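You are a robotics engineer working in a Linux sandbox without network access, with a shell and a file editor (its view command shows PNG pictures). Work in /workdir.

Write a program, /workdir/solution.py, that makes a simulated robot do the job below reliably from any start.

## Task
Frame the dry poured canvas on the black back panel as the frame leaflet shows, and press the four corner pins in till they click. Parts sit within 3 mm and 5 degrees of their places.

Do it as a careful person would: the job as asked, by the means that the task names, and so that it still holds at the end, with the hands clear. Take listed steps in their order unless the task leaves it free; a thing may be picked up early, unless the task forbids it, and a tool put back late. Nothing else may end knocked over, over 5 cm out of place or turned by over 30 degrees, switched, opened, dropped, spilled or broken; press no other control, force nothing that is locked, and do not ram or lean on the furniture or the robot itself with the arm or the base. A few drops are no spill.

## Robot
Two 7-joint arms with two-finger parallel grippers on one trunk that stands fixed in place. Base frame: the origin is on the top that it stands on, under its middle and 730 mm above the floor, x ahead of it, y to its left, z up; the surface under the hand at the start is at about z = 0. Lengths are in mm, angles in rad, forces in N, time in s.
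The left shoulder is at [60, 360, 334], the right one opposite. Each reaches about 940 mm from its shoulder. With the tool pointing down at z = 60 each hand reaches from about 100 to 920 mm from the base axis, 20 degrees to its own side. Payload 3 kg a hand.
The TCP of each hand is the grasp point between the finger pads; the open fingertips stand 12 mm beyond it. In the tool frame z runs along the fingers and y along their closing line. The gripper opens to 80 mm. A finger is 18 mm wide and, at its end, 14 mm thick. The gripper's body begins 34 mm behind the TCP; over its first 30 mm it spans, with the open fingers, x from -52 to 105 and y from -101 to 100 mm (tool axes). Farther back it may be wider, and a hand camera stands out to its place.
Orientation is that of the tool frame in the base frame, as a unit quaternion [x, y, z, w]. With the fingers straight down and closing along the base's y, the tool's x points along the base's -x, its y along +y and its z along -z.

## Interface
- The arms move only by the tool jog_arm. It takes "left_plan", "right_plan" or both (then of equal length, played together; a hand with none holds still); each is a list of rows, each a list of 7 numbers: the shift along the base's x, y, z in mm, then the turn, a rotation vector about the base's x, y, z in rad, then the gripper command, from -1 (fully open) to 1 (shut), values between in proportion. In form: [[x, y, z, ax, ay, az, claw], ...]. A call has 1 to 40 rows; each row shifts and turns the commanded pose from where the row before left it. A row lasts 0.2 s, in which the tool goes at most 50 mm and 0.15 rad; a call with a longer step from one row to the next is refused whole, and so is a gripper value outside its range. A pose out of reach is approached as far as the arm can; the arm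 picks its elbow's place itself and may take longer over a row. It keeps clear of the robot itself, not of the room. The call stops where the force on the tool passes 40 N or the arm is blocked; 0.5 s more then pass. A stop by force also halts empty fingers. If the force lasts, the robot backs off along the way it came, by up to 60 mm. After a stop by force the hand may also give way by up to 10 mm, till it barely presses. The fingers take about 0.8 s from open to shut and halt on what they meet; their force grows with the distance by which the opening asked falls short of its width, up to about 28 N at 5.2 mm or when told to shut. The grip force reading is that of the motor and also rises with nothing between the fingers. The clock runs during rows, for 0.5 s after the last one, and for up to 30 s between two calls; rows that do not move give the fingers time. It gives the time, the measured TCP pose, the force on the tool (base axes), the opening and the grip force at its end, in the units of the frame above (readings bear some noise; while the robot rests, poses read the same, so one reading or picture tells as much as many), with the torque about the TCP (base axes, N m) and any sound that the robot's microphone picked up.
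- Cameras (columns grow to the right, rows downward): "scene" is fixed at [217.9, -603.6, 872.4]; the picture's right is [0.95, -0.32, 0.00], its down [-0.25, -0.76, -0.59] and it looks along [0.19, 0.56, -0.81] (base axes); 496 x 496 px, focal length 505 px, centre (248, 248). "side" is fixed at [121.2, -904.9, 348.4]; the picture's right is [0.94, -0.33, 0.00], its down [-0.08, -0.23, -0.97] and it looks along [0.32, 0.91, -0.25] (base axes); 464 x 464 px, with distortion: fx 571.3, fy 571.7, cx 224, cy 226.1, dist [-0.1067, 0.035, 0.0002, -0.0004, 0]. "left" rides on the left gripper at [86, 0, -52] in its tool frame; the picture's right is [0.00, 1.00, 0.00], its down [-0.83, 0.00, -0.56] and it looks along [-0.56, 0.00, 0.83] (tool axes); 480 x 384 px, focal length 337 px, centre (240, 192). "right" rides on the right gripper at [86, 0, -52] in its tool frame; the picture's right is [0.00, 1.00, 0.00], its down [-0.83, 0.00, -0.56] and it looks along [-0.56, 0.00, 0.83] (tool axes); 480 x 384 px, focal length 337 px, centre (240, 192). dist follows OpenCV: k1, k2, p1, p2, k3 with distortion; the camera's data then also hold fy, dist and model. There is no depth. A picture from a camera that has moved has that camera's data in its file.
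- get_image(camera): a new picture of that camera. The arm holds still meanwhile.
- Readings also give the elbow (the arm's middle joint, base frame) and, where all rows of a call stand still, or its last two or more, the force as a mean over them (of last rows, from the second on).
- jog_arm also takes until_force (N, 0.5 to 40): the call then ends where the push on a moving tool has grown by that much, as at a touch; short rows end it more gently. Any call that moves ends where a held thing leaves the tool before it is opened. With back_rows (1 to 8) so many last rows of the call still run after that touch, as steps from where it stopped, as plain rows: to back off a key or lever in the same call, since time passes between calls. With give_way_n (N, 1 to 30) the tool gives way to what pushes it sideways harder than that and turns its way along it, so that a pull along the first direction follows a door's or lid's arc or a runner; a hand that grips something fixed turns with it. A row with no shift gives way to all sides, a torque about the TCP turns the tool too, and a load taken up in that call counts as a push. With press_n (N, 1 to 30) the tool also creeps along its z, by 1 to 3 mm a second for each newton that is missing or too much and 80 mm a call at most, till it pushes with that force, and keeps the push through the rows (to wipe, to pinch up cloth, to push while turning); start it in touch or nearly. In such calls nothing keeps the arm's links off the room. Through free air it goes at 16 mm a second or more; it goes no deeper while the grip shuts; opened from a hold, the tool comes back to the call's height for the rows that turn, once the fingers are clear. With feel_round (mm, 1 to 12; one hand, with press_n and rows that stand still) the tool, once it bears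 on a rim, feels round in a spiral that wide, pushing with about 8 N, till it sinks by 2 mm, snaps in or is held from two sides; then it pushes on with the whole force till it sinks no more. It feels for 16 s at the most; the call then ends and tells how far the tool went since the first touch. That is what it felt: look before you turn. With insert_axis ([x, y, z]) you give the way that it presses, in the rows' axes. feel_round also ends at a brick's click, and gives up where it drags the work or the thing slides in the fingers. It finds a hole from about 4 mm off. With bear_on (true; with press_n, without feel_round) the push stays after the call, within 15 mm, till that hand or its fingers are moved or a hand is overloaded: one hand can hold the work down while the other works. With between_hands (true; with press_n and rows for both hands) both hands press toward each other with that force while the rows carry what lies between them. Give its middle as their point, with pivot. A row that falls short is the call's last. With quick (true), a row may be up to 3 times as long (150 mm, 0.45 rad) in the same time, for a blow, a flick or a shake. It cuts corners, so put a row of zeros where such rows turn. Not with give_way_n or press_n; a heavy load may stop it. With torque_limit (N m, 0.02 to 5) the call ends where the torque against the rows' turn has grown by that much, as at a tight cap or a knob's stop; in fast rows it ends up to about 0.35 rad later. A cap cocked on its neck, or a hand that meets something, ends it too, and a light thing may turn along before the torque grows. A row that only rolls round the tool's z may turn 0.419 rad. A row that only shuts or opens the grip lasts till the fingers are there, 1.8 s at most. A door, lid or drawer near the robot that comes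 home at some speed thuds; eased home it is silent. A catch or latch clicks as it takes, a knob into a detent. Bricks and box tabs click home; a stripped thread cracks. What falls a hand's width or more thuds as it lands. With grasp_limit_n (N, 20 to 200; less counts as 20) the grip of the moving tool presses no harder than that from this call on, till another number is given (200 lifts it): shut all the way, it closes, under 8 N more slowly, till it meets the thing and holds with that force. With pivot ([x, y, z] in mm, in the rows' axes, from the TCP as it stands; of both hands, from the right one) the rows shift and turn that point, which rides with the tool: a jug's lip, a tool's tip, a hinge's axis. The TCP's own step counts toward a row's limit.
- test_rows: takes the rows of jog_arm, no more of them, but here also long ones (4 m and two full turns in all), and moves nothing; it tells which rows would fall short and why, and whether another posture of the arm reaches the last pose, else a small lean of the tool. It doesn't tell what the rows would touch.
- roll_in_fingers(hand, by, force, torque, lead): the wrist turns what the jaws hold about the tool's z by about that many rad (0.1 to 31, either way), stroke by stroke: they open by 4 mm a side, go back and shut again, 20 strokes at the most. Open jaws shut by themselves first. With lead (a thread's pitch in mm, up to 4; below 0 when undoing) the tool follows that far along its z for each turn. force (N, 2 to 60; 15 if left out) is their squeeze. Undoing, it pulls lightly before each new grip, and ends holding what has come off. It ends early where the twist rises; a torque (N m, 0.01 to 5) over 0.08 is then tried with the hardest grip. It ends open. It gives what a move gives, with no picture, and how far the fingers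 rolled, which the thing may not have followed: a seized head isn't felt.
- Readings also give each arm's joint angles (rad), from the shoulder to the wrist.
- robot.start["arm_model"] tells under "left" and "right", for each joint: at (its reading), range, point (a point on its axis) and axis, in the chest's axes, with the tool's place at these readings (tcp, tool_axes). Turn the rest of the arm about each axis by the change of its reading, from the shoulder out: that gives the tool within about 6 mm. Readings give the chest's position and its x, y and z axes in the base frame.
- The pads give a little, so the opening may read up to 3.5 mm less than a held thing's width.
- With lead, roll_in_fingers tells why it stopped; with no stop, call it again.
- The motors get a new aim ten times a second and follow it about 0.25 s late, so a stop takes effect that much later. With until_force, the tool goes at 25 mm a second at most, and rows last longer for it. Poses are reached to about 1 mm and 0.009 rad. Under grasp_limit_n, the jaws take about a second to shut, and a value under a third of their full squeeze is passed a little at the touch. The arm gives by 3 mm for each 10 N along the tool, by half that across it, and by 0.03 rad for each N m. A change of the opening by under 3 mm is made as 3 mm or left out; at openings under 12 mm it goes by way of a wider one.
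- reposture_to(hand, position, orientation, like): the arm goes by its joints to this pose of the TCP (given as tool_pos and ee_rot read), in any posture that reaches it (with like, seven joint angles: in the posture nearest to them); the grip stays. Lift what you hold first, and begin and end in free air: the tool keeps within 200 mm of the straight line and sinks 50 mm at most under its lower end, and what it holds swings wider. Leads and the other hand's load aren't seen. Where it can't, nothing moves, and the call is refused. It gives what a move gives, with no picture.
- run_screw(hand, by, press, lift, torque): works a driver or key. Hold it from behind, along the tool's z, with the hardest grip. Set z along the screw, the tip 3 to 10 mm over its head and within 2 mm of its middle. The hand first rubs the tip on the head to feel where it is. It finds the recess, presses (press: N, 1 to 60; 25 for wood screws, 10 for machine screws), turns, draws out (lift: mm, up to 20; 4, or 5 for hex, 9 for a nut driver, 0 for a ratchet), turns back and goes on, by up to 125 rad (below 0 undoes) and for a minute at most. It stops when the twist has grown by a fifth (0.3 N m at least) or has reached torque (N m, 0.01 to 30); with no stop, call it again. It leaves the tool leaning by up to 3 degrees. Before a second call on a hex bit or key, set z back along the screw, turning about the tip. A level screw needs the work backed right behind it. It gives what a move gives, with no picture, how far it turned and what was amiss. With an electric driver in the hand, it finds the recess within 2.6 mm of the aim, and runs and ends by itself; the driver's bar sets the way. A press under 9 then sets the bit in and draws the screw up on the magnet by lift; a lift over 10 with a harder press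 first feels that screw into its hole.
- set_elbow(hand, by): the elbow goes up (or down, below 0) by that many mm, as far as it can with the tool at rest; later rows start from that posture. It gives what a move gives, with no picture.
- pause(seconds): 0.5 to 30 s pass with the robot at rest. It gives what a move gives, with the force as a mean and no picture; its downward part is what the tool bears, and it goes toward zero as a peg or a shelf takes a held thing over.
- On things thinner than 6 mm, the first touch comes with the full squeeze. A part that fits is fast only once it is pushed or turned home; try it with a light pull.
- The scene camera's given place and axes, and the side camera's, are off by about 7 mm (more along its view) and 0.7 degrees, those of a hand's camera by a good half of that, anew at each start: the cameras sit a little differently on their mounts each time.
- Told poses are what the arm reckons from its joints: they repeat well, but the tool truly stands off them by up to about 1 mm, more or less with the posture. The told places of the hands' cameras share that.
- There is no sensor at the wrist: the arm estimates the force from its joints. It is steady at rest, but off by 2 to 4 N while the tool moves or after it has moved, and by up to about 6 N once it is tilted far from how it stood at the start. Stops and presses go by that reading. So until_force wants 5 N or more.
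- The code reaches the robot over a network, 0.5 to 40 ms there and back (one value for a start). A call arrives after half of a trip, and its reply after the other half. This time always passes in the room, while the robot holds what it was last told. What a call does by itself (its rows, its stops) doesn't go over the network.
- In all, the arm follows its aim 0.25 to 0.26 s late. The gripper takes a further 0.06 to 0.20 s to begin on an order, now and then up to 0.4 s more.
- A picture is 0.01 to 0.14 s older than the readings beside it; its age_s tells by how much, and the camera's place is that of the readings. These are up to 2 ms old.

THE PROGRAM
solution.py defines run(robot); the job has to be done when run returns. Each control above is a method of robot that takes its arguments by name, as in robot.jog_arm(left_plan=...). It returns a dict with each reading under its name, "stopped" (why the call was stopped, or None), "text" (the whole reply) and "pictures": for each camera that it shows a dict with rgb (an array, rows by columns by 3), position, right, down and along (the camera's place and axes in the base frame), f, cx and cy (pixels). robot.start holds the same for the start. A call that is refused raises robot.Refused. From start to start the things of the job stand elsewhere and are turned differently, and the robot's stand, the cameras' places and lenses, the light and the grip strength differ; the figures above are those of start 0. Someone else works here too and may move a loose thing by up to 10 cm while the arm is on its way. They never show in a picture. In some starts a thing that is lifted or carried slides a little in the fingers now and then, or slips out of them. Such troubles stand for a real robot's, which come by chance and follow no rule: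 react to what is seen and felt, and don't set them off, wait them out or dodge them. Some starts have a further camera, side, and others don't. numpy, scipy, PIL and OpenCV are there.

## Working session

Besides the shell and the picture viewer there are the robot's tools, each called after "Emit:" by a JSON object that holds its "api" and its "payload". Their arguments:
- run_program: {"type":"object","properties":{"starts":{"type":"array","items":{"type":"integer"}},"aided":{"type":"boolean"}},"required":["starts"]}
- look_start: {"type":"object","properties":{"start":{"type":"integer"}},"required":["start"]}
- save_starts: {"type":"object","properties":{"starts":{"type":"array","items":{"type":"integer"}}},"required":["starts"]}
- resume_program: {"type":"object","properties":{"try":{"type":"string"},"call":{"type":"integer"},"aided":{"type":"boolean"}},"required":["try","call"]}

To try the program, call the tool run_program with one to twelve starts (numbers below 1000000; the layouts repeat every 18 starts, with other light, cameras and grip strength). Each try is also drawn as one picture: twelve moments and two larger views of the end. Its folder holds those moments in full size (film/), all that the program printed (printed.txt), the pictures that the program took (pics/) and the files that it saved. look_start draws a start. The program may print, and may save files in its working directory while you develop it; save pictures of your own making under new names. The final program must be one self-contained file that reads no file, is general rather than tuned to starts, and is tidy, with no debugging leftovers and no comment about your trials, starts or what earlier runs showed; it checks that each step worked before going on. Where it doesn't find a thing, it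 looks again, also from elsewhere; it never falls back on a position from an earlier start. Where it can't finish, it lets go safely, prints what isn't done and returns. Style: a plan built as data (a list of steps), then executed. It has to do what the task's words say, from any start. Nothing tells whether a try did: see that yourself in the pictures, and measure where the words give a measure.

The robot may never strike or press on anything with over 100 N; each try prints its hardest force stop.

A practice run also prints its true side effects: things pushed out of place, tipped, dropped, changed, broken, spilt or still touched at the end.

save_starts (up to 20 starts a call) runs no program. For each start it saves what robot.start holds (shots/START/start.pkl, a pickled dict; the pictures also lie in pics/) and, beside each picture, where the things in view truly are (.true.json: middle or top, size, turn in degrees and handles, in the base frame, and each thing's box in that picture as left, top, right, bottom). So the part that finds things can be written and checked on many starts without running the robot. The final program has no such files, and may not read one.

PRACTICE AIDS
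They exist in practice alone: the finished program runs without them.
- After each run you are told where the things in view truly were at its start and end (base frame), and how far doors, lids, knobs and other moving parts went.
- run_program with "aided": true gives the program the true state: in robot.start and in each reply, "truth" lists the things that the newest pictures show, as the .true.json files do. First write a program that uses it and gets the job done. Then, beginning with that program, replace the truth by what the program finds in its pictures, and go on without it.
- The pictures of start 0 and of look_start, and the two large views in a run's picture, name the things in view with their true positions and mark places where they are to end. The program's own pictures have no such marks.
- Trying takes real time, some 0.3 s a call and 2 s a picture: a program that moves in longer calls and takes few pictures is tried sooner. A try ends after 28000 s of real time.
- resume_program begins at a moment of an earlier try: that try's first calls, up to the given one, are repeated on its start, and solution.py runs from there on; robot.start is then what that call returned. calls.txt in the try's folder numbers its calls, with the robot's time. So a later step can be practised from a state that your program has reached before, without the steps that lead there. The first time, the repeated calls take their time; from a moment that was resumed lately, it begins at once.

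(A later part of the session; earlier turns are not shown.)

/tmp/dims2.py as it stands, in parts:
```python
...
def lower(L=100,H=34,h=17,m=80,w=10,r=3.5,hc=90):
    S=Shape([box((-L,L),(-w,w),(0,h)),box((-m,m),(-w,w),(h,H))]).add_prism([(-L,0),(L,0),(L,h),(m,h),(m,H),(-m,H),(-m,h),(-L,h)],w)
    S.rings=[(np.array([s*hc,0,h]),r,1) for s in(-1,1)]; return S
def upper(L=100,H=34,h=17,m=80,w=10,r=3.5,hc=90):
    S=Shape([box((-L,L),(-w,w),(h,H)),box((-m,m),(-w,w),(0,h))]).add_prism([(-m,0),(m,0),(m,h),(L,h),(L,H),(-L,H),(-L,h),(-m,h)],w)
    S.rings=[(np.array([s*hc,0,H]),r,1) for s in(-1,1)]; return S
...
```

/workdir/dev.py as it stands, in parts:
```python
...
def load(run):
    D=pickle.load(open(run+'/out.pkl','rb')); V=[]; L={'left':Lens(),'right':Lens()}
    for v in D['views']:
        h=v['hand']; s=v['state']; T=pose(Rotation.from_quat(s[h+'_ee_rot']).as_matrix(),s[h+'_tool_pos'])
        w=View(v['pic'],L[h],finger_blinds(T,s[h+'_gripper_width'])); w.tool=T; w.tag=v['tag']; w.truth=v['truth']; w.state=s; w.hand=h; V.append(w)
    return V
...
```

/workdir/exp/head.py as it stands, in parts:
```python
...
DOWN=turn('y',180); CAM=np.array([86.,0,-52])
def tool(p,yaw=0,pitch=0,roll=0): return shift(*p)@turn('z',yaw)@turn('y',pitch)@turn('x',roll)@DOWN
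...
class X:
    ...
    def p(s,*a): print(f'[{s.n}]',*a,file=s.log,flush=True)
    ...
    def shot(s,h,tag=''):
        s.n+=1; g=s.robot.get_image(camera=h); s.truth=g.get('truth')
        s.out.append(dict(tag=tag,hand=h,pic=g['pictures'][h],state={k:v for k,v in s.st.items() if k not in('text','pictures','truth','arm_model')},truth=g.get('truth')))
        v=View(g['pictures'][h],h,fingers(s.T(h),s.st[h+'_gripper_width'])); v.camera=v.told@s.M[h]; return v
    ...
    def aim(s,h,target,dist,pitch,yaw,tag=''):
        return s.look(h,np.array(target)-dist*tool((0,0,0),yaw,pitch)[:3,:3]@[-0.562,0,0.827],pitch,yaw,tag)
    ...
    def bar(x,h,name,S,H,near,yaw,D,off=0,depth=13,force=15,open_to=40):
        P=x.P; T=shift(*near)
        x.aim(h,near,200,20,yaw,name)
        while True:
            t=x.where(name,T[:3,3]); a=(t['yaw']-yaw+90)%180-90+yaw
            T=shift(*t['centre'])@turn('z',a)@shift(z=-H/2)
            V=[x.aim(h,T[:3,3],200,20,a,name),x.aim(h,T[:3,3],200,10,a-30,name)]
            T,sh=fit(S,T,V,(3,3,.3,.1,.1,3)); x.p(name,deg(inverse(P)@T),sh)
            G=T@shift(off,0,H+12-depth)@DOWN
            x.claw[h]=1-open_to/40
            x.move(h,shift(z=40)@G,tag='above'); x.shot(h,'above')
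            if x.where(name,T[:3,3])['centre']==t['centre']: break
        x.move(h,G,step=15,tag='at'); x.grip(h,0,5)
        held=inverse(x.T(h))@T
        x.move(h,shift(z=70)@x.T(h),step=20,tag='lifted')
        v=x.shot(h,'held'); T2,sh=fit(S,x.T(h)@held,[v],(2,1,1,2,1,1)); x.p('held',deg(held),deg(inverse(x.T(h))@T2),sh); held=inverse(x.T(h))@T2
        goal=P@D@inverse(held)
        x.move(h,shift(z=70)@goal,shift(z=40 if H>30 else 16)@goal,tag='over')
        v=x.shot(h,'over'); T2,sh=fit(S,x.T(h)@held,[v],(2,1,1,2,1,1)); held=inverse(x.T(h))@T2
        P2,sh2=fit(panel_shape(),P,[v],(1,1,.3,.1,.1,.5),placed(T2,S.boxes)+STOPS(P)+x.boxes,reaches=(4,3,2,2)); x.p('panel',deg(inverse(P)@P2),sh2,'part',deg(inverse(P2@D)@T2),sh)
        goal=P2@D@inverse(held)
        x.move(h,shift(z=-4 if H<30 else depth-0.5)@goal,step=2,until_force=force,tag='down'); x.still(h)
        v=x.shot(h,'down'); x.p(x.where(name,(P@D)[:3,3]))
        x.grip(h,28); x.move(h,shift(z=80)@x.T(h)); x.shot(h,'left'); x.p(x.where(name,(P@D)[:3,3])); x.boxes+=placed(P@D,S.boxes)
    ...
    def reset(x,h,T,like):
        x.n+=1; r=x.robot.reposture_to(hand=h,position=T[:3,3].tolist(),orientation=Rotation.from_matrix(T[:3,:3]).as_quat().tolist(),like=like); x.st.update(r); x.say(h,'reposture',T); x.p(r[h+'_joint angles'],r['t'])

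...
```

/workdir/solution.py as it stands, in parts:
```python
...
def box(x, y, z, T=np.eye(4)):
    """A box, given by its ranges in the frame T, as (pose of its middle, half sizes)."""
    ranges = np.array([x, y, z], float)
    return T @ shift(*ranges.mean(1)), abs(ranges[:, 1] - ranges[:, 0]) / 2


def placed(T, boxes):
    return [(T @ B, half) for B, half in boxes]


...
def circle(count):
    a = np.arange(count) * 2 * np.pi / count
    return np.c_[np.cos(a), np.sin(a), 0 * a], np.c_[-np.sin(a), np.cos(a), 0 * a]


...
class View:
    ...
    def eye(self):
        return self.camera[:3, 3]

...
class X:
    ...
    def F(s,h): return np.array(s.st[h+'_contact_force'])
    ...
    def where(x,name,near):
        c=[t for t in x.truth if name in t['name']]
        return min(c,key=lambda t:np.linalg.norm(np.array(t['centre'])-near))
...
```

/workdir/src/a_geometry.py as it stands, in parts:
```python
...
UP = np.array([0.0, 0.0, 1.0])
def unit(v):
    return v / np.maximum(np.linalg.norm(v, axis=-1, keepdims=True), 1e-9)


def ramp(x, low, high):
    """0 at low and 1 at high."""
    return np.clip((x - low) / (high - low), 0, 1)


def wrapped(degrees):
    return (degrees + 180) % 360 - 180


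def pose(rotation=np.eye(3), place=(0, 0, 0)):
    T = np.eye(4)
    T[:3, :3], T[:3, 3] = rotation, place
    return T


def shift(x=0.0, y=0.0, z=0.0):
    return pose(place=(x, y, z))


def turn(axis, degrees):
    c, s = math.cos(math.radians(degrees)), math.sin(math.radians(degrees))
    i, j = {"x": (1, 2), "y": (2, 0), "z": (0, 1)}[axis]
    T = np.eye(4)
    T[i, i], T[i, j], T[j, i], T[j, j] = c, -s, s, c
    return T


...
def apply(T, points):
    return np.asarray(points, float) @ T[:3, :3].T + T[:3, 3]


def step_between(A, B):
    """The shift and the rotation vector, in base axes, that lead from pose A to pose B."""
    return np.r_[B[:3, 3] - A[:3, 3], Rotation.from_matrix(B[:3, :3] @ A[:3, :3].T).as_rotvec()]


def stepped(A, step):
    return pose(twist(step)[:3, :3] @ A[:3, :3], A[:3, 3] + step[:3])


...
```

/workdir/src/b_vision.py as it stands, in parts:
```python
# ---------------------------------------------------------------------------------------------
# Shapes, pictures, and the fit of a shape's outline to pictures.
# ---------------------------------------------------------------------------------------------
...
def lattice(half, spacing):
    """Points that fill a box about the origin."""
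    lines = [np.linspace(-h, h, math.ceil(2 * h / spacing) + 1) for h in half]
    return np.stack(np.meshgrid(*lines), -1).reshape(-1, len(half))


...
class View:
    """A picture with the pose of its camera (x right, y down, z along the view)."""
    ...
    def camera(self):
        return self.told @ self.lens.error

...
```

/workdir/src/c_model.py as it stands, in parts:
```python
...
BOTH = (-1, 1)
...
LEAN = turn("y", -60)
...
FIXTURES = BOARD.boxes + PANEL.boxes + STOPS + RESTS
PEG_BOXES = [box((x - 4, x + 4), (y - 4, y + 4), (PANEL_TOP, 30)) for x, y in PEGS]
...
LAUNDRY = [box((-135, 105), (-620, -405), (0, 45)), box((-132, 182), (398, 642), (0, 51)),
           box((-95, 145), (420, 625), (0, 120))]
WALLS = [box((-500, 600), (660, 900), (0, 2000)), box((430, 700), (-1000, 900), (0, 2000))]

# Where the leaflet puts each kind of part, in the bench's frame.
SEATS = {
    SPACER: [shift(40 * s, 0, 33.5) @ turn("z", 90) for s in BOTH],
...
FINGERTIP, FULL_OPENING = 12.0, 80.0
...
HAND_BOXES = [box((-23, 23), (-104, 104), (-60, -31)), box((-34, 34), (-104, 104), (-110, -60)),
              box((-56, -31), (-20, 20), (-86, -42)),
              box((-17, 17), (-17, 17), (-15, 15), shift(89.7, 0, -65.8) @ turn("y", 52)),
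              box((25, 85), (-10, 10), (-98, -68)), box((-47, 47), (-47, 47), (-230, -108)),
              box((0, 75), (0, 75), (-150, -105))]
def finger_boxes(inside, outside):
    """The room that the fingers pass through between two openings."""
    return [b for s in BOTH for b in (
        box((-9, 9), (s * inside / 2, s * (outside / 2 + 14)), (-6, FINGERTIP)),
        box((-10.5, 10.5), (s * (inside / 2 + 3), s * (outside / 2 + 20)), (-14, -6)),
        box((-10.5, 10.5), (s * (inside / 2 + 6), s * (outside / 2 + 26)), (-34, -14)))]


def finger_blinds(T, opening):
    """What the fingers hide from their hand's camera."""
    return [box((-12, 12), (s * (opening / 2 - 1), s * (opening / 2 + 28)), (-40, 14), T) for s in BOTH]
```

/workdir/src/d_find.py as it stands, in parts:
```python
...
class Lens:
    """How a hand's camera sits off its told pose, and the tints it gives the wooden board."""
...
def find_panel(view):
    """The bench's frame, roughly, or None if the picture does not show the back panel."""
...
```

View /workdir/v/a.png

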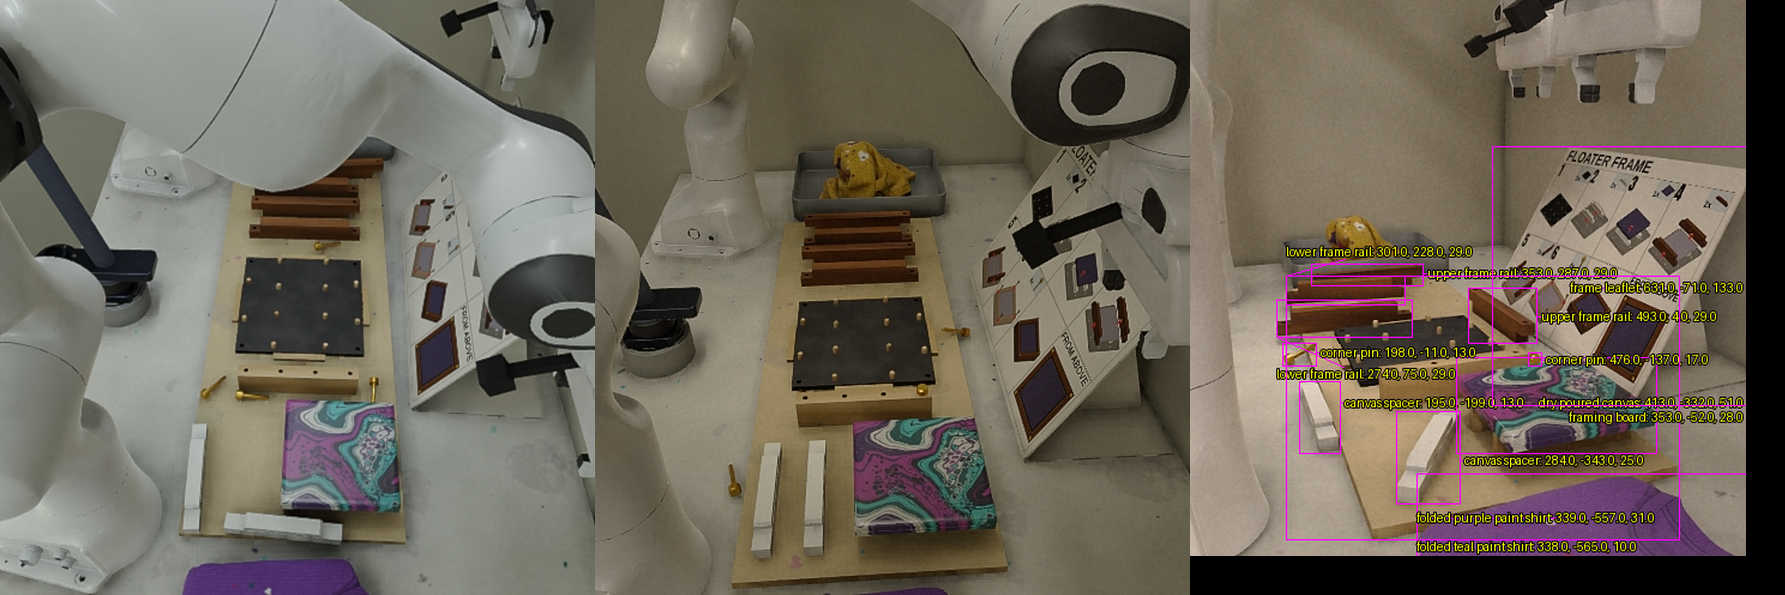

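```bash
cd /workdir && cat > src/e_arm.py <<'EOF'


# ---------------------------------------------------------------------------------------------
# The arms.
# ---------------------------------------------------------------------------------------------

class Trouble(Exception):
    """Something did not go as planned."""


class Chain:
    """An arm's joints: where a posture puts them, and which upright posture gives a tool pose."""

    def __init__(self, model, chest):
        self.points, self.axes = np.array(model["point"]) + chest, unit(np.array(model["axis"]))
        self.at, self.sense = np.array(model["at"]), model["axis"][0][2]
        self.low, self.high = np.array(model["range"]).T + [[0.09], [-0.09]]
        self.tool = pose(np.array(model["tool_axes"]).T, np.add(model["tcp"], chest))
        self.shoulder = self.points[0]

    def forward(self, angles):
        """The tool's poses, the joints' points and their axes for many postures."""
        R, place = np.tile(np.eye(3), (len(angles), 1, 1)), np.zeros((len(angles), 3))
        points, axes = [], []
        for point, axis, angle in zip(self.points, self.axes, (angles - self.at).T[..., None, None]):
            points.append(R @ point + place)
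            axes.append(R @ axis)
            K = np.cross(np.eye(3), axis)
            R = R @ (np.eye(3) + np.sin(angle) * K + (1 - np.cos(angle)) * (K @ K))
            place = points[-1] - R @ point
        return poses_of(R, place) @ self.tool, np.stack(points, 1), np.stack(axes, 1)

    def bearing(self, poses):
        away = poses[..., :3, 3] - 200 * poses[..., :3, 2] - self.shoulder
        return np.arctan2(away[..., 1], away[..., 0])

    def solve(self, poses):
        """Postures with the elbow up for many tool poses, and which of them reach their pose."""
        angles = np.tile([0, 0.3, 0, 2.2, 0, 0.7, 0], (len(poses), 1))
        angles[:, 0] = self.sense * self.bearing(poses)
        middle = (self.low[6] + self.high[6]) / 2
        roll = angles[:, 0] - self.sense * yaw_and_lean(poses)[0]
        angles[:, 6] = middle + np.radians(wrapped(np.degrees(roll - middle)))
        upright = np.array([0, 0, 25.0, 0, 0, 0, 0])
        for _ in range(24):
            tools, points, axes = self.forward(angles)
            spin = Rotation.from_matrix(poses[:, :3, :3] @ tools[:, :3, :3].transpose(0, 2, 1)).as_rotvec()
            error = np.c_[poses[:, :3, 3] - tools[:, :3, 3], 200 * spin]
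            slopes = np.concatenate([np.cross(axes, tools[:, None, :3, 3] - points), 200 * axes], 2)
            excess = angles - np.clip(angles, self.low, self.high)
            bound = 1e6 * (excess != 0)
            normal = slopes @ slopes.transpose(0, 2, 1) + (bound + upright + 30)[:, None] * np.eye(7)
            pull = slopes @ error[..., None] - (bound * excess + upright * angles)[..., None]
            step = np.linalg.solve(normal, pull)[..., 0]
            angles += step / np.maximum(abs(step).max(1, keepdims=True) / 0.35, 1)
        return angles, (abs(error).max(1) < 0.7) & (abs(excess).max(1) < 0.01) & (abs(angles[:, 2]) < 0.5)


def poses_of(rotations, places):
    T = np.tile(np.eye(4), (len(rotations), 1, 1))
    T[:, :3, :3], T[:, :3, 3] = rotations, places
    return T


def yaw_and_lean(poses):
    """Splits tool poses into a turn about the vertical and then a lean off it (rad)."""
    along = poses[:, :3, 2]
    lean = unit(np.cross(-UP, along)) * np.arccos(np.clip(-along[:, 2:], -1, 1))
    back = -Rotation.from_rotvec(-lean).apply(np.array(poses[:, :3, 0]))
    return np.arctan2(back[:, 1], back[:, 0]), lean


def tool_pose(place, yaw=0.0, pitch=0.0):
    """At yaw 0 the camera is on the robot's side of the fingers; pitch leans the hand off it."""
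    return shift(*place) @ turn("z", yaw) @ turn("y", pitch) @ DOWN


def looking_at(target, distance, yaw, pitch):
    """The tool pose that has the target in the middle of its camera's picture."""
    T = tool_pose(target, yaw, pitch)
    return T @ shift(*-CAMERA_PLACE - distance * turn("y", -CAMERA_LEAN)[:3, 2])


class Arm:
    """One arm with its gripper and camera. Aim is the pose it was last told to hold."""

    def __init__(self, robot, readings, name, side):
        self.robot, self.readings, self.name, self.side = robot, readings, name, side
        self.chain = Chain(readings["arm_model"][name], np.array(readings["chest position"]))
        self.rest = tool_pose((310, 430 * side, 460), -side * 45)
        self.lens, self.aim, self.gap = Lens(), self.T, FULL_OPENING
        self.load, self.hold = None, None

    def reading(self, key):
        return np.array(self.readings[f"{self.name}_{key}"], float)

    @property
    def T(self):
        return pose(Rotation.from_quat(self.reading("ee_rot")).as_matrix(), self.reading("tool_pos"))

    @property
    def opening(self):
        return float(self.reading("gripper_width"))

    def look(self):
        picture = self.robot.get_image(camera=self.name)["pictures"][self.name]
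        return View(picture, self.lens, finger_blinds(self.T, self.opening))

    def move(self, *poses, speed=35, **options):
        return drive({self: poses}, speed, **options)

    def touch(self, goal, force, speed=2):
        """Moves towards the goal till something pushes back. Tells whether something did."""
        return self.move(goal, speed=speed, until_force=force)

    def set_gap(self, gap):
        self.gap = gap
        self.move(*[self.aim] * 3)

    def reaches(self, *poses):
        """Whether the robot says that it can go through these poses from where it is."""
        rows = rows_through({self: poses}, 150, 0.6)[self]
        return len(rows) <= MOST_ROWS and "fall short" not in self.robot.test_rows(**{f"{self.name}_plan": rows})["text"]

    def straighten(self):
        """Brings the elbow back up over the arm where it has wandered. For free air only."""
        (angles,), (reached,) = self.chain.solve(self.aim[None])
        if reached and abs(angles - self.reading("joint angles")).max() > 0.3:
            try:
                self.readings.update(self.robot.reposture_to(
                    hand=self.name, position=self.aim[:3, 3].tolist(), like=angles.tolist(),
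                    orientation=Rotation.from_matrix(self.aim[:3, :3]).as_quat().tolist()))
            except self.robot.Refused:
                return
            self.aim = self.T


MOST_ROWS = 40


def rows_through(paths, speed, spin=0.13):
    """Rows that take each arm through its poses, in step, at so many mm and rad a row."""
    rows, last = {arm: [] for arm in paths}, [arm.aim for arm in paths]
    for poses in zip(*paths.values()):
        steps = np.array([step_between(A, B) for A, B in zip(last, poses)])
        count = int((np.linalg.norm(steps.reshape(-1, 2, 3), axis=2) / (speed, spin)).max()) + 1
        for arm, step in zip(paths, steps):
            rows[arm] += [[*(step / count).tolist(), 1 - 2 * arm.gap / FULL_OPENING]] * count
        last = poses
    return rows


def drive(paths, speed, **options):
    """Takes one arm or both through their poses. Tells whether a touch that was asked for ended
    the move; any other stop, or falling short, is trouble."""
    rows, first = rows_through(paths, speed, min(0.13, 0.01 * speed)), next(iter(paths))
    for k in range(0, len(rows[first]), MOST_ROWS):
        reply = first.robot.jog_arm(**{f"{arm.name}_plan": rows[arm][k:k + MOST_ROWS] for arm in paths}, **options)
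        first.readings.update(reply)
        if reply["stopped"]:
            break
    misses = {arm: step_between(poses[-1], arm.T) for arm, poses in paths.items()}
    short = any(np.linalg.norm(miss[:3]) > 8 or np.linalg.norm(miss[3:]) > 0.08 for miss in misses.values())
    for arm, miss in misses.items():
        free = not options and np.linalg.norm(miss[:3]) < 1.5 and arm.gap > 0
        arm.aim = arm.T if reply["stopped"] or short else stepped(paths[arm][-1], 0.2 * free * miss)
    if reply["stopped"] and "until_force" in options:
        return True
    if reply["stopped"] or short and "press_n" not in options:
        raise Trouble(f"the {first.name} arm stopped short ({reply['stopped'] or 'out of reach'})")
    return False
EOF
cat > /tmp/t2.py <<'EOF'
exec(open('/workdir/dev.py').read())
D=pickle.load(open('shots/0/start.pkl','rb'))
for h,s in(('left',1),('right',-1)):
    a=Arm(None,D,h,s); c=a.chain
    print(c.solve(a.T[None]),c.at, c.solve(a.rest[None])[0].round(2).tolist())
    for pitch in (0,15,30,45):
        P=np.array([tool_pose((60+r,s*360,30),0,pitch) for r in range(100,960,20)])
        t=time.time(); q,ok=c.solve(P); print(pitch,[int(p[0,3]-60) for p in P[ok]][::1][0],[int(p[0,3]-60) for p in P[ok]][-1],ok.sum(),time.time()-t)
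    P=np.array([tool_pose((353,0,40),y,p) for p in(-45,0,45) for y in range(-180,180,15)]); q,ok=c.solve(P); print(ok.reshape(3,-1)*1)
    P=np.tile(P,(10,1,1)); t=time.time(); c.solve(P); print(len(P),time.time()-t)
# check FK on recorded states
V=load('runs/007_start180')
for v in V:
    a=Arm(None,D,v.hand,1); T=a.chain.forward(np.array([v.state[v.hand+'_joint angles']]))[0][0]
    print(v.tag,step_between(T,v.tool)*[1,1,1,57,57,57],np.array(v.state[v.hand+'_joint angles']).round(2).tolist(),a.chain.solve(v.tool[None])[0][0].round(2).tolist())
EOF
python3 /tmp/t2.py
```

```text
(array([[0.4, 0.1, 0. , 1.9, 0. , 1.2, 0.4]]), array([ True])) [ 0.4  0.1  0.1  1.9 -0.   1.2  0.4] [[-0.27, -0.96, 0.0, 2.53, 0.0, 1.58, -1.06]]
0 180 800 32 0.03533577919006348
15 260 740 25 0.03404593467712402
30 200 680 25 0.03775310516357422
45 140 620 25 0.033902883529663086
[[1 1 1 1 1 1 1 0 0 0 0 0 0 0 0 0 0 1 1 1 1 1 1 1]
 [1 1 1 1 1 1 1 1 1 1 1 1 1 1 1 1 1 1 1 1 1 1 1 1]
 [1 1 1 1 1 1 1 1 1 1 1 1 1 1 1 1 1 1 0 0 0 0 0 1]]
720 0.21412372589111328
(array([[ 0.1, -0.4,  0. ,  2.5,  0. ,  1.1,  0.1]]), array([ True])) [-0.  -0.4  0.1  2.5  0.   1.1  0.1] [[-0.27, -0.96, -0.0, 2.53, -0.0, 1.58, -1.06]]
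0 160 800 33 0.03217315673828125
15 260 740 25 0.03927755355834961
30 200 680 25 0.031893253326416016
45 140 620 25 0.031881093978881836
[[1 1 1 1 1 1 1 1 0 0 0 0 0 0 0 0 0 0 1 1 1 1 1 1]
 [1 1 1 1 1 1 1 1 1 1 1 1 1 1 1 1 1 1 1 1 1 1 1 1]
 [1 1 0 0 0 0 0 1 1 1 1 1 1 1 1 1 1 1 1 1 1 1 1 1]]
720 0.20636463165283203
first [ 0.2  0.1  0.5 -0.   0.  -0. ] [0.2, 0.1, 0.55, 1.91, 0.34, 1.6, 0.69] [0.72, 0.09, 0.0, 1.9, 0.38, 1.62, 0.65]
cal [-0.2  0.4  0.4  0.  -0.1  0.1] [0.18, -0.08, 0.54, 2.62, 0.64, 0.69, 1.07] [0.72, -0.07, 0.0, 2.62, 0.59, 0.66, 1.11]
cal [-0.1  0.7  0.3  0.1 -0.1  0.1] [0.27, -0.22, 0.73, 2.8, 0.14, 0.46, 0.86] [0.93, -0.17, -0.0, 2.8, -0.17, 0.46, 1.08]
cal [-0.3  0.3  0.7 -0.  -0.1  0. ] [0.14, 0.27, 0.48, 2.19, 0.24, 1.21, 0.51] [0.62, 0.24, 0.0, 2.18, 0.35, 1.24, 0.42]
cal [ 0.1  0.2  0.3  0.2 -0.  -0. ] [0.21, -0.09, 0.6, 2.61, -0.14, 0.72, -0.83] [0.8, -0.07, -0.0, 2.61, -0.21, 0.72, -0.78]
survey [ 0.1 -0.6 -0.1 -0.   0.   0.1] [0.12, -0.21, 0.72, 2.45, -0.27, 1.3, -0.63] [0.85, -0.16, -0.0, 2.44, -0.38, 1.34, -0.53]
survey [-0.5  0.1 -0.4 -0.   0.1 -0. ] [0.1, -0.48, 0.51, 2.74, -0.31, 1.17, -0.88] [0.61, -0.42, -0.0, 2.72, -0.51, 1.26, -0.7]
survey [-0.  -0.6  0.3 -0.1 -0.1 -0. ] [-0.04, -0.66, 0.3, 2.92, -0.47, 1.03, -1.11] [0.24, -0.63, -0.0, 2.9, -0.65, 1.13, -0.96]
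cal [-0.4 -0.6 -0.  -0.   0.  -0.1] [0.78, 0.11, 0.11, 2.4, 0.57, 0.65, 1.3] [0.88, 0.11, 0.0, 2.4, 0.59, 0.65, 1.28]
cal [-0.3 -0.2  0.1  0.1  0.  -0.1] [0.91, 0.06, 0.16, 2.52, -0.17, 0.53, 1.21] [1.07, 0.06, -0.0, 2.52, -0.15, 0.53, 1.2]
cal [-0.9 -0.6 -0.5 -0.1  0.  -0.1] [0.7, 0.41, 0.07, 1.94, 0.39, 1.27, 0.55] [0.76, 0.41, 0.0, 1.94, 0.42, 1.28, 0.53]
cal [ 0.1 -0.4  0.7 -0.  -0.1 -0.1] [0.72, 0.14, 0.22, 2.33, -0.22, 0.81, -0.63] [0.95, 0.13, -0.0, 2.33, -0.18, 0.81, -0.66]
survey [ 0.5  0.1  0.6 -0.1 -0.1 -0.1] [0.82, 0.23, 0.24, 1.96, -0.33, 1.5, -0.38] [1.05, 0.22, -0.0, 1.96, -0.29, 1.49, -0.42]
survey [-0.2 -0.8  0.5 -0.1  0.  -0.1] [0.71, -0.09, 0.18, 2.38, -0.36, 1.35, -0.53] [0.89, -0.09, -0.0, 2.37, -0.37, 1.36, -0.52]
survey [ 0.3 -0.8  0.3 -0.   0.  -0.1] [0.62, -0.41, 0.0, 2.71, -0.49, 1.25, -0.68] [0.63, -0.41, -0.0, 2.7, -0.49, 1.26, -0.68]
```

```bash
cd /workdir && cat > /tmp/t2.py <<'EOF'
exec(open('/workdir/dev.py').read())
D=pickle.load(open('shots/0/start.pkl','rb'))
np.set_printoptions(precision=2)
for h,s in(('right',-1),):
    a=Arm(None,D,h,s); c=a.chain
    for pitch in (0,15,30,45):
        P=np.array([tool_pose((60+r,s*360,30),0,pitch) for r in range(120,340,30)])
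        q,ok=c.solve(P); T,pts,ax=c.forward(q)
        for p,qq,o,t,pp in zip(P,q,ok,T,pts): print(pitch,int(p[0,3]-60),qq,o,step_between(p,t)[:3],pp[4]-c.shoulder)
EOF
python3 /tmp/t2.py
```

```text
0 120 [ 0.21  0.26  0.02  2.95  2.77  0.02 -2.55] False [ 8.17  0.   -3.54] [ 211.53   49.35 -104.42]
0 150 [ 0.31  0.23 -0.05  2.94  2.7   0.03 -2.44] True [0.   0.   0.01] [217.38  56.55 -96.85]
0 180 [ 0.39  0.24 -0.04  2.91  2.38  0.01 -2.04] True [0.   0.   0.01] [219.41  78.68 -96.85]
0 210 [ 0.39  0.24 -0.01  2.9   2.07  0.   -1.69] True [0. 0. 0.] [220.87  87.34 -96.85]
0 240 [ 0.37  0.24  0.    2.9   1.74 -0.   -1.37] True [-0. -0. -0.] [222.17  86.22 -96.86]
0 270 [ 0.32  0.24  0.01  2.9   1.37 -0.   -1.04] True [ 0. -0.  0.] [225.61  76.06 -96.86]
0 300 [ 0.07  0.23  0.08  2.95  0.56 -0.04 -0.41] True [0.01 0.   0.02] [219.13  34.85 -96.83]
0 330 [ 0.    0.25  0.    2.89  0.    0.01 -0.  ] True [0. 0. 0.] [241.91   0.08 -96.86]
15 120 [ 2.05  0.93 -1.38  2.97  1.65  1.08 -1.08] False [121.02  56.98  20.45] [206.65  93.79 -64.17]
15 150 [ 2.03  0.93 -1.37  2.96  1.62  1.07 -1.05] False [93.56 51.16 20.71] [210.53  92.63 -64.54]
15 180 [ 1.78  0.7  -1.22  2.95  1.4   0.83 -0.92] False [32.45 16.87  0.28] [210.46  76.97 -86.81]
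15 210 [-1.92  1.14  1.23  2.95 -1.58  1.23  0.92] False [ 0.66  0.01 -0.5 ] [213.07 -69.82 -90.54]
15 240 [ 1.14  0.28 -0.87  2.95  0.81  0.39 -0.55] False [ 0.38  0.03 -0.62] [221.71  46.05 -85.07]
15 270 [ 0.    0.17  0.    2.92  0.    0.32 -0.  ] True [ 0. -0.  0.] [238.5    0.07 -81.11]
15 300 [ 0.    0.21  0.    2.83  0.    0.37 -0.  ] True [ 0. -0.  0.] [268.5    0.07 -81.11]
15 330 [ 0.    0.25  0.    2.74  0.    0.42 -0.  ] True [ 0. -0.  0.] [298.5    0.07 -81.11]
30 120 [ 2.06  1.46 -1.13  2.95  1.53  1.76 -0.91] False [13.97  0.62 -3.93] [ 204.7    69.53 -105.66]
30 150 [-2.13  1.64  1.13  2.95 -1.61  1.9   0.91] False [ 1.36  0.02 -0.63] [209.58 -69.26 -98.55]
30 180 [-1.42  0.45  1.09  2.95 -0.84  0.74  0.58] False [ 0.26 -0.01 -0.45] [220.09 -47.84 -88.13]
30 210 [ 0.    0.16  0.    2.92  0.    0.58 -0.  ] True [ 0. -0.  0.] [237.24   0.07 -80.55]
30 240 [ 0.    0.2   0.    2.83  0.    0.63 -0.  ] True [ 0. -0.  0.] [267.24   0.07 -80.55]
30 270 [ 0.    0.25  0.    2.74  0.    0.68 -0.  ] True [ 0. -0.  0.] [297.24   0.07 -80.55]
30 300 [ 0.    0.29  0.    2.65  0.    0.73 -0.  ] True [ 0. -0.  0.] [327.24   0.07 -80.55]
30 330 [ 0.    0.34  0.    2.55  0.    0.77 -0.  ] True [ 0. -0.  0.] [357.24   0.07 -80.55]
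45 120 [-1.32  0.51  0.97  2.95 -0.75  0.93  0.54] False [ 0.27 -0.03 -0.4 ] [ 213.48  -44.82 -104.48]
45 150 [ 0.    0.23  0.    2.91  0.    0.78 -0.  ] True [ 0. -0.  0.] [234.11   0.07 -95.21]
45 180 [ 0.    0.26  0.    2.83  0.    0.84 -0.  ] True [ 0. -0.  0.] [264.11   0.07 -95.21]
45 210 [ 0.    0.3   0.    2.74  0.    0.89 -0.  ] True [ 0. -0.  0.] [294.11   0.07 -95.21]
45 240 [ 0.    0.34  0.    2.65  0.    0.94 -0.  ] True [ 0. -0.  0.] [324.11   0.07 -95.21]
45 270 [ 0.    0.38  0.    2.55  0.    1.   -0.  ] True [ 0. -0.  0.] [354.11   0.07 -95.21]
45 300 [ 0.    0.42  0.    2.46  0.    1.05 -0.  ] True [ 0. -0.  0.] [384.11   0.07 -95.21]
45 330 [ 0.    0.47  0.    2.36  0.    1.1  -0.  ] True [ 0. -0.  0.] [414.11   0.07 -95.21]
```

```bash
cd /workdir && python3 - <<'EOF'
s=open('src/e_arm.py').read()
s=s.replace("""        return angles, (abs(error).max(1) < 0.7) & (abs(excess).max(1) < 0.01) & (abs(angles[:, 2]) < 0.5)
""","""        plain = (abs(angles[:, 2]) < 0.4) & (abs(angles[:, 4]) < 0.7 + 2 * np.clip(angles[:, 5], 0, 0.7))
        return angles, plain & (abs(error).max(1) < 0.7) & (abs(excess).max(1) < 0.01)
""")
open('src/e_arm.py','w').write(s)
EOF
cat > src/f_room.py <<'EOF'


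# ---------------------------------------------------------------------------------------------
# Keeping clear of things.
# ---------------------------------------------------------------------------------------------

class Relief:
    """The height of whatever stands on the table, on a grid of 1 mm."""

    CORNER, CELLS = np.array([-100, -750]), np.array([850, 1550])

    def __init__(self, boxes, under=None):
        self.heights = under.heights.copy() if under else np.zeros(self.CELLS, np.float32)
        self.wider = {0: self.heights}
        for B, half in boxes:
            reach = abs(B[:2, :3]) @ half
            (x0, y0), (x1, y1) = self.cells(B[:2, 3] - reach), self.cells(B[:2, 3] + reach) + 1
            x, y = np.ogrid[x0:x1, y0:y1]
            x, y = x + (self.CORNER[0] - B[0, 3]), y + (self.CORNER[1] - B[1, 3])
            top, bottom = np.inf, -np.inf
            for (a, b, c), h in zip(B[:3, :3].T, half):
                c = math.copysign(max(abs(c), 1e-6), c)
                middle = -(a * x + b * y) / c
                top, bottom = np.minimum(top, middle + h / abs(c)), np.maximum(bottom, middle - h / abs(c))
            window = self.heights[x0:x1, y0:y1]
            window[:] = np.maximum(window, np.where(top >= bottom, top + B[2, 3], 0))

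    def cells(self, points):
        return np.clip(np.rint(points[..., :2] - self.CORNER), 0, self.CELLS - 1).astype(np.intp)

    def widened(self, margin):
        if margin not in self.wider:
            step = min(margin, 4)
            disc = np.hypot(*np.ogrid[-step:step + 1, -step:step + 1]) <= step + 0.3
            self.wider[margin] = cv2.dilate(self.widened(margin - step), disc.astype(np.uint8))
        return self.wider[margin]

    def headroom(self, clouds, *margins):
        """How far each cloud of points stays above everything, widened by each of the margins."""
        cells = self.cells(clouds)
        cells = cells[..., 0] * self.CELLS[1] + cells[..., 1]
        return [(clouds[..., 2] - self.widened(margin).ravel()[cells]).min(-1) for margin in margins]


def skin(boxes, spacing):
    """Points on the faces of the boxes."""
    clouds = []
    for B, half in boxes:
        points = lattice(half, spacing)
        clouds.append(apply(B, points[(abs(points) > half - 1e-6).any(1)]))
    return np.concatenate(clouds)


def clouds_at(poses, points):
    return points @ poses[:, :3, :3].transpose(0, 2, 1) + poses[:, None, :3, 3]


HAND_SKIN = skin(HAND_BOXES, 14)
OPEN_HAND_SKIN = np.concatenate([HAND_SKIN, skin(finger_boxes(0, FULL_OPENING), 12)])
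UNDERSIDE = np.concatenate([[-UP], circle(8)[0], unit(circle(8)[0] - UP)])


def link_clouds(chain, angles):
    """Points under the wrist and the forearm in many postures."""
    _, points, axes = chain.forward(angles)
    wrist, forearm, across = points[:, 4], points[:, 3] - points[:, 4], axes[:, 5]
    centres = [wrist + 60 * s * across for s in (-1, 0, 1)] + [wrist + 0.5 * forearm, wrist + 0.8 * forearm]
    centres += [wrist + 0.25 * forearm + 45 * s * across for s in BOTH]
    return (np.stack(centres, 1)[:, :, None] + 58 * UNDERSIDE).reshape(len(angles), -1, 3)


def tightness(relief, clouds, least, comfortable):
    """What it costs to be so near to things, given two (sideways, downward) margins in mm."""
    near, far = relief.headroom(clouds, least[0], comfortable[0])
    return np.where(near < least[1], np.inf, ramp(near, comfortable[1], least[1]) + ramp(far, least[1], -2))


def reach_cost(arm, poses, relief):
    """What it costs the arm to hold these poses; infinite where it cannot, or its links touch."""
    angles, reached = arm.chain.solve(poses)
    slack = np.minimum(angles - arm.chain.low, arm.chain.high - angles)[:, [3, 5, 6]].min(1)
    cost = ramp(slack, 0.15, 0) + tightness(relief, link_clouds(arm.chain, angles), (4, 4), (20, 20))
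    return np.where(reached, cost + 2 * ramp(angles[:, 3], 1.2, 0.5), np.inf)


def route(arm, goal, relief, start=None):
    """Poses that lead up from the start, over everything with room to spare, and down to the goal."""
    ends = np.array([arm.aim if start is None else start, goal])
    angles, _ = arm.chain.solve(ends)
    if start is None:
        angles[0] = arm.reading("joint angles")
    yaws, leans = yaw_and_lean(ends)
    swing = np.diff(arm.chain.bearing(ends)) - arm.chain.sense * np.diff(angles[:, 6])
    yaws[1] += 2 * np.pi * np.round((swing - np.diff(yaws)) / (2 * np.pi))[0]
    shares = np.linspace(0, 1, 3 + int(max(np.linalg.norm(np.diff(ends[:, :3, 3], axis=0)) / 30, np.ptp(yaws) / 0.12)))
    yaw, lean, place = (pair[0] + np.multiply.outer(shares, pair[1] - pair[0]) for pair in (yaws, leans, ends[:, :3, 3]))
    spins = Rotation.from_rotvec(lean) * Rotation.from_rotvec(np.outer(yaw, UP))
    poses = poses_of(spins.as_matrix() @ DOWN[:3, :3], place)
    away = place[:, :2] - arm.chain.shoulder[:2]
    radii = np.linalg.norm(away, axis=1)
    least = np.minimum(np.interp(shares, (0, 1), radii[[0, -1]]), 320)
    poses[:, :2, 3] += unit(away) * np.maximum(least - radii, 0)[:, None]
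    points = OPEN_HAND_SKIN
    if arm.load:
        points = np.concatenate([points, skin(placed(arm.hold, arm.load.shape.boxes), 10)])
    rise = 22 - relief.headroom(clouds_at(poses, points), 12)[0]
    if rise.max() > 0:
        poses[:, 2, 3] = np.maximum(poses[:, 2, 3], (poses[:, 2, 3] + rise)[rise > 0].max())
    return [poses[0], *poses, poses[-1], goal]
EOF
cat > src/g_shop.py <<'EOF'


# ---------------------------------------------------------------------------------------------
# The workshop: the arms, what is known of the bench, and looking about.
# ---------------------------------------------------------------------------------------------

class Shop:
    def __init__(self, robot):
        self.robot, self.readings = robot, dict(robot.start)
        self.arms = [Arm(robot, self.readings, name, side) for name, side in (("right", -1), ("left", 1))]
        self.right, self.left = self.arms
        self.bench, self.leaflet, self.parts = None, None, []
        self.ground = Relief([box((0, 750), (-750, 800), (0, 120)), box((480, 750), (-750, 800), (0, 270))])

    def furnish(self, leaflet_boxes):
        """Builds the relief of all that stays where it is."""
        columns = [box((-r, r), (-0.42 * r, 0.42 * r), (0, top), shift(*arm.chain.shoulder[:2]) @ turn("z", a))
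                   for arm in self.arms for r, top in COLUMN for a in range(0, 180, 45)]
        self.scenery = placed(self.bench, FIXTURES + PEG_BOXES) + leaflet_boxes + columns + [POLE]
        self.ground = Relief(self.scenery + placed(self.bench, LAUNDRY + WALLS))

    def boxes(self, *but):
        """The boxes of the parts that no hand holds, but for some."""
        skipped = [*but, *(arm.load for arm in self.arms)]
        return [b for part in self.parts if part not in skipped for b in part.boxes]

    def relief(self, *but):
        return Relief(self.boxes(*but), self.ground)

    def go(self, arm, goal):
        """Takes a hand to a pose by way of free air, the other one being out of the way."""
        for other in self.arms:
            if other is not arm and not other.load:
                self.park(other)
        self.travel(arm, goal)

    def travel(self, arm, goal):
        arm.move(*route(arm, goal, self.relief()), speed=30 if arm.load else 45)
        if self.relief().headroom(clouds_at(goal[None], OPEN_HAND_SKIN), 40)[0] > 70:
            arm.straighten()

    def park(self, arm):
        if np.linalg.norm(step_between(arm.aim, arm.rest)) > 10:
            self.travel(arm, shift(z=max(0, 300 - arm.aim[2, 3])) @ arm.aim)
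            self.travel(arm, arm.rest)

    def look(self, arm, T):
        self.go(arm, T)
        return arm.look()
EOF
python3 - <<'EOF'
s=open('/workdir/src/c_model.py').read()
s=s.replace('''
# Where the leaflet puts''','''
# The robot's own stand, in the base frame: (radius, height) of each arm's column, and the pole.
COLUMN = [(80, 50), (66, 400)]
POLE = box((-100, 75), (-70, 70), (0, 900))

# Where the leaflet puts''')
open('/workdir/src/c_model.py','w').write(s)
EOF
cat > exp/rec.py <<'EOF'


import pickle, time, traceback, sys
class Rec:
    """dev only: logs every call, keeps every picture"""
    def __init__(s, robot):
        s.r=robot; s.start=robot.start; s.Refused=robot.Refused; s.st=dict(robot.start); s.views=[]; s.n=0; s.log=open('log.txt','w'); s.t0=time.time()
        global REC; REC=s
    def p(s,*a): print(f'[{s.n}]',*a,file=s.log,flush=True)
    def who(s):
        f=sys._getframe(2); names=[]
        while f and f.f_code.co_name not in('run','real_run'):
            if f.f_code.co_name not in('drive','move','<listcomp>','<lambda>','<genexpr>','<dictcomp>'): names.append(f.f_code.co_name)
            f=f.f_back
        return '/'.join(names[::-1])
    def __getattr__(s,name):
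        def call(**k):
            s.n+=1; who=s.who()
            try: r=getattr(s.r,name)(**k)
            except s.Refused as e: s.p(name,who,'REFUSED',e); raise
            if name=='get_image':
                h=k['camera']; pic=dict(r['pictures'][h]); pic['rgb']=np.asarray(pic['rgb'],np.uint8)
                s.views.append(dict(tag=who,n=s.n,hand=h,pic=pic,state={a:b for a,b in s.st.items() if a not in('text','pictures','truth','arm_model')},truth=r.get('truth')))
                s.p('picture',len(s.views)-1,who,h)
            elif name=='test_rows': s.p('test',who,r['text'][:300].replace('\n',' '))
            else:
                s.st.update(r); hs=[h for h in('left','right') if h+'_plan' in k or k.get('hand')==h]
                snd=[l for l in r['text'].split('\n') if 'sound' in l.lower() or 'click' in l or 'thud' in l]
                f=lambda v,d=1:' '.join(f'{x:.{d}f}' for x in v)
                s.p(name[:3],who,{a:b for a,b in k.items() if a in('until_force','press_n','feel_round')} or '','t=%.0f'%r['t'],*[f"{h[0].upper()}{len(k.get(h+'_plan',[]))} p({f(r[h+'_tool_pos'])}) F({f(r[h+'_contact_force'])}) w{r[h+'_gripper_width']} q({f(r[h+'_joint angles'],1)})" for h in hs],r['stopped'] or '',*snd)
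            return r
        return call
    def save(s,**k): pickle.dump(dict(views=s.views,start=s.start,**k),open('out.pkl','wb'))
def note(*a): REC.p('#',*a)
np.set_printoptions(precision=1,suppress=True,linewidth=200)
EOF
cat > exp/s1.py <<'EOF'
def run(robot):
    R=Rec(robot)
    try:
        shop=Shop(R); right,left=shop.arms
        shop.park(left)
        v=shop.look(right,looking_at((330,20,0),440,0,34)); R.views[-1]['tag']='first'
        shop.bench=B=find_panel(v)
        shop.furnish([box((150,450),(-600,600),(0,20),B),box((0,303),(-600,600),(-6,0),B@shift(150)@LEAN),box((300,450),(-600,600),(0,270),B)])
        for arm in shop.arms:
            s=arm.side
            for pitch,yaw in ((20,50*s),(-5,0),(34,0),(10,-100*s)):
                shop.look(arm,looking_at(apply(B,(0,0,21)),240,yaw,pitch)); R.views[-1]['tag']='cal'
            for y in ((-120,-245,-370) if s<0 else (60,200,340)):
                shop.look(arm,looking_at(apply(B,(0,y,0)),345,-90*s,34)); R.views[-1]['tag']='survey'
            shop.look(arm,tool_pose(apply(B,(70,60*s,330)),0,-8)); R.views[-1]['tag']='leaflet'
        shop.park(left)
    except Exception:
        print(traceback.format_exc())
    R.save()
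EOF
cat > mk.sh <<'EOF'
#!/bin/bash
cat src/[a-y]_*.py exp/rec.py "$1" > solution.py
EOF
./mk.sh exp/s1.py; python3 -c "
exec(open('solution.py').read())
import time
t=time.time(); r=Relief(placed(shift(350),FIXTURES+PEG_BOXES+LAUNDRY+WALLS)); print(time.time()-t); t=time.time(); r.widened(12); print(time.time()-t); t=time.time(); r.widened(40); print(time.time()-t,len(HAND_SKIN))"
```

```text
0.11652445793151855
0.13427138328552246
0.28708767890930176 1244
```

Emit:
{"api": "run_program", "payload": {"starts": [198], "aided": true}}

```text
start 198: the program ran to its end; ended at 97 s after 44 calls; force stops 0; side effects: none; picture: runs/015_start198/film.png
truly, at the start (base frame, mm): canvas spacer middle [195.0, -199.0, 13.0], turned 92.0 degrees; canvas spacer middle [284.0, -343.0, 25.0], turned 58.0 degrees; dry poured canvas middle [413.0, -332.0, 51.0], turned -90.0 degrees; lower frame rail middle [274.0, 75.0, 29.0], turned -3.0 degrees; upper frame rail middle [493.0, 4.0, 29.0], turned -88.0 degrees; lower frame rail middle [301.0, 228.0, 29.0], turned -8.0 degrees; upper frame rail middle [353.0, 287.0, 29.0], turned 0.0 degrees; corner pin middle [416.0, -170.0, 17.0], turned 110.0 degrees; corner pin middle [476.0, -137.0, 17.0], turned 29.0 degrees; corner pin middle [198.0, -11.0, 13.0], turned -163.0 degrees; corner pin middle [304.0, -180.0, 17.0], turned 139.0 degrees; frame leaflet middle [631.0, -71.0, 133.0], turned -88.0 degrees; folded purple paint shirt middle [339.0, -557.0, 31.0], turned -89.0 degrees; folded teal paint shirt middle [338.0, -565.0, 10.0], turned -91.0 degrees; back panel middle [353.0, -52.0, 21.0], turned -90.0 degrees; framing board middle [353.0, -52.0, 28.0], turned -90.0 degrees
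truly, at the end (base frame, mm): canvas spacer middle [195.0, -199.0, 13.0], turned 92.0 degrees; canvas spacer middle [284.0, -343.0, 25.0], turned 58.0 degrees; dry poured canvas middle [413.0, -332.0, 51.0], turned -90.0 degrees; lower frame rail middle [274.0, 75.0, 29.0], turned -3.0 degrees; upper frame rail middle [493.0, 4.0, 29.0], turned -88.0 degrees; lower frame rail middle [301.0, 228.0, 29.0], turned -8.0 degrees; upper frame rail middle [353.0, 287.0, 29.0], turned 0.0 degrees; corner pin middle [416.0, -170.0, 17.0], turned 110.0 degrees; corner pin middle [476.0, -137.0, 17.0], turned 29.0 degrees; corner pin middle [198.0, -11.0, 13.0], turned -163.0 degrees; corner pin middle [304.0, -180.0, 17.0], turned 139.0 degrees; yellow paint shirt middle [369.0, 471.0, 36.0], its own corners (two of the hem, then the upper outer ends) [[373.0, 392.0, 5.0], [365.0, 464.0, 5.0], [467.0, 520.0, 5.0], [292.0, 416.0, 5.0]], the middle of its top edge [392.0, 555.0, 9.0], 20% lying open; laundry tray middle [378.0, 468.0, 25.0], turned 0.0 degrees; folded purple paint shirt middle [339.0, -557.0, 31.0], turned -89.0 degrees
Traceback (most recent call last):
  File "solution.py", line 1065, in run
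    shop.park(left)
    ~~~~~~~~~^^^^^^
  File "solution.py", line 1010, in park
    self.travel(arm, arm.rest)
    ~~~~~~~~~~~^^^^^^^^^^^^^^^
  File "solution.py", line 1003, in travel
    arm.move(*route(arm, goal, self.relief()), speed=30 if arm.load else 45)
    ~~~~~~~~^^^^^^^^^^^^^^^^^^^^^^^^^^^^^^^^^^^^^^^^^^^^^^^^^^^^^^^^^^^^^^^^
  File "solution.py", line 795, in move
    return drive({self: poses}, speed, **options)
  File "solution.py", line 855, in drive
    raise Trouble(f"the {first.name} arm stopped short ({reply['stopped'] or 'out of reach'})")
<run_path>.Trouble: the left arm stopped short (stopped in row 17 (left hand): the arm was blocked (forearm on something outside); the commanded pose is now the measured one)
```

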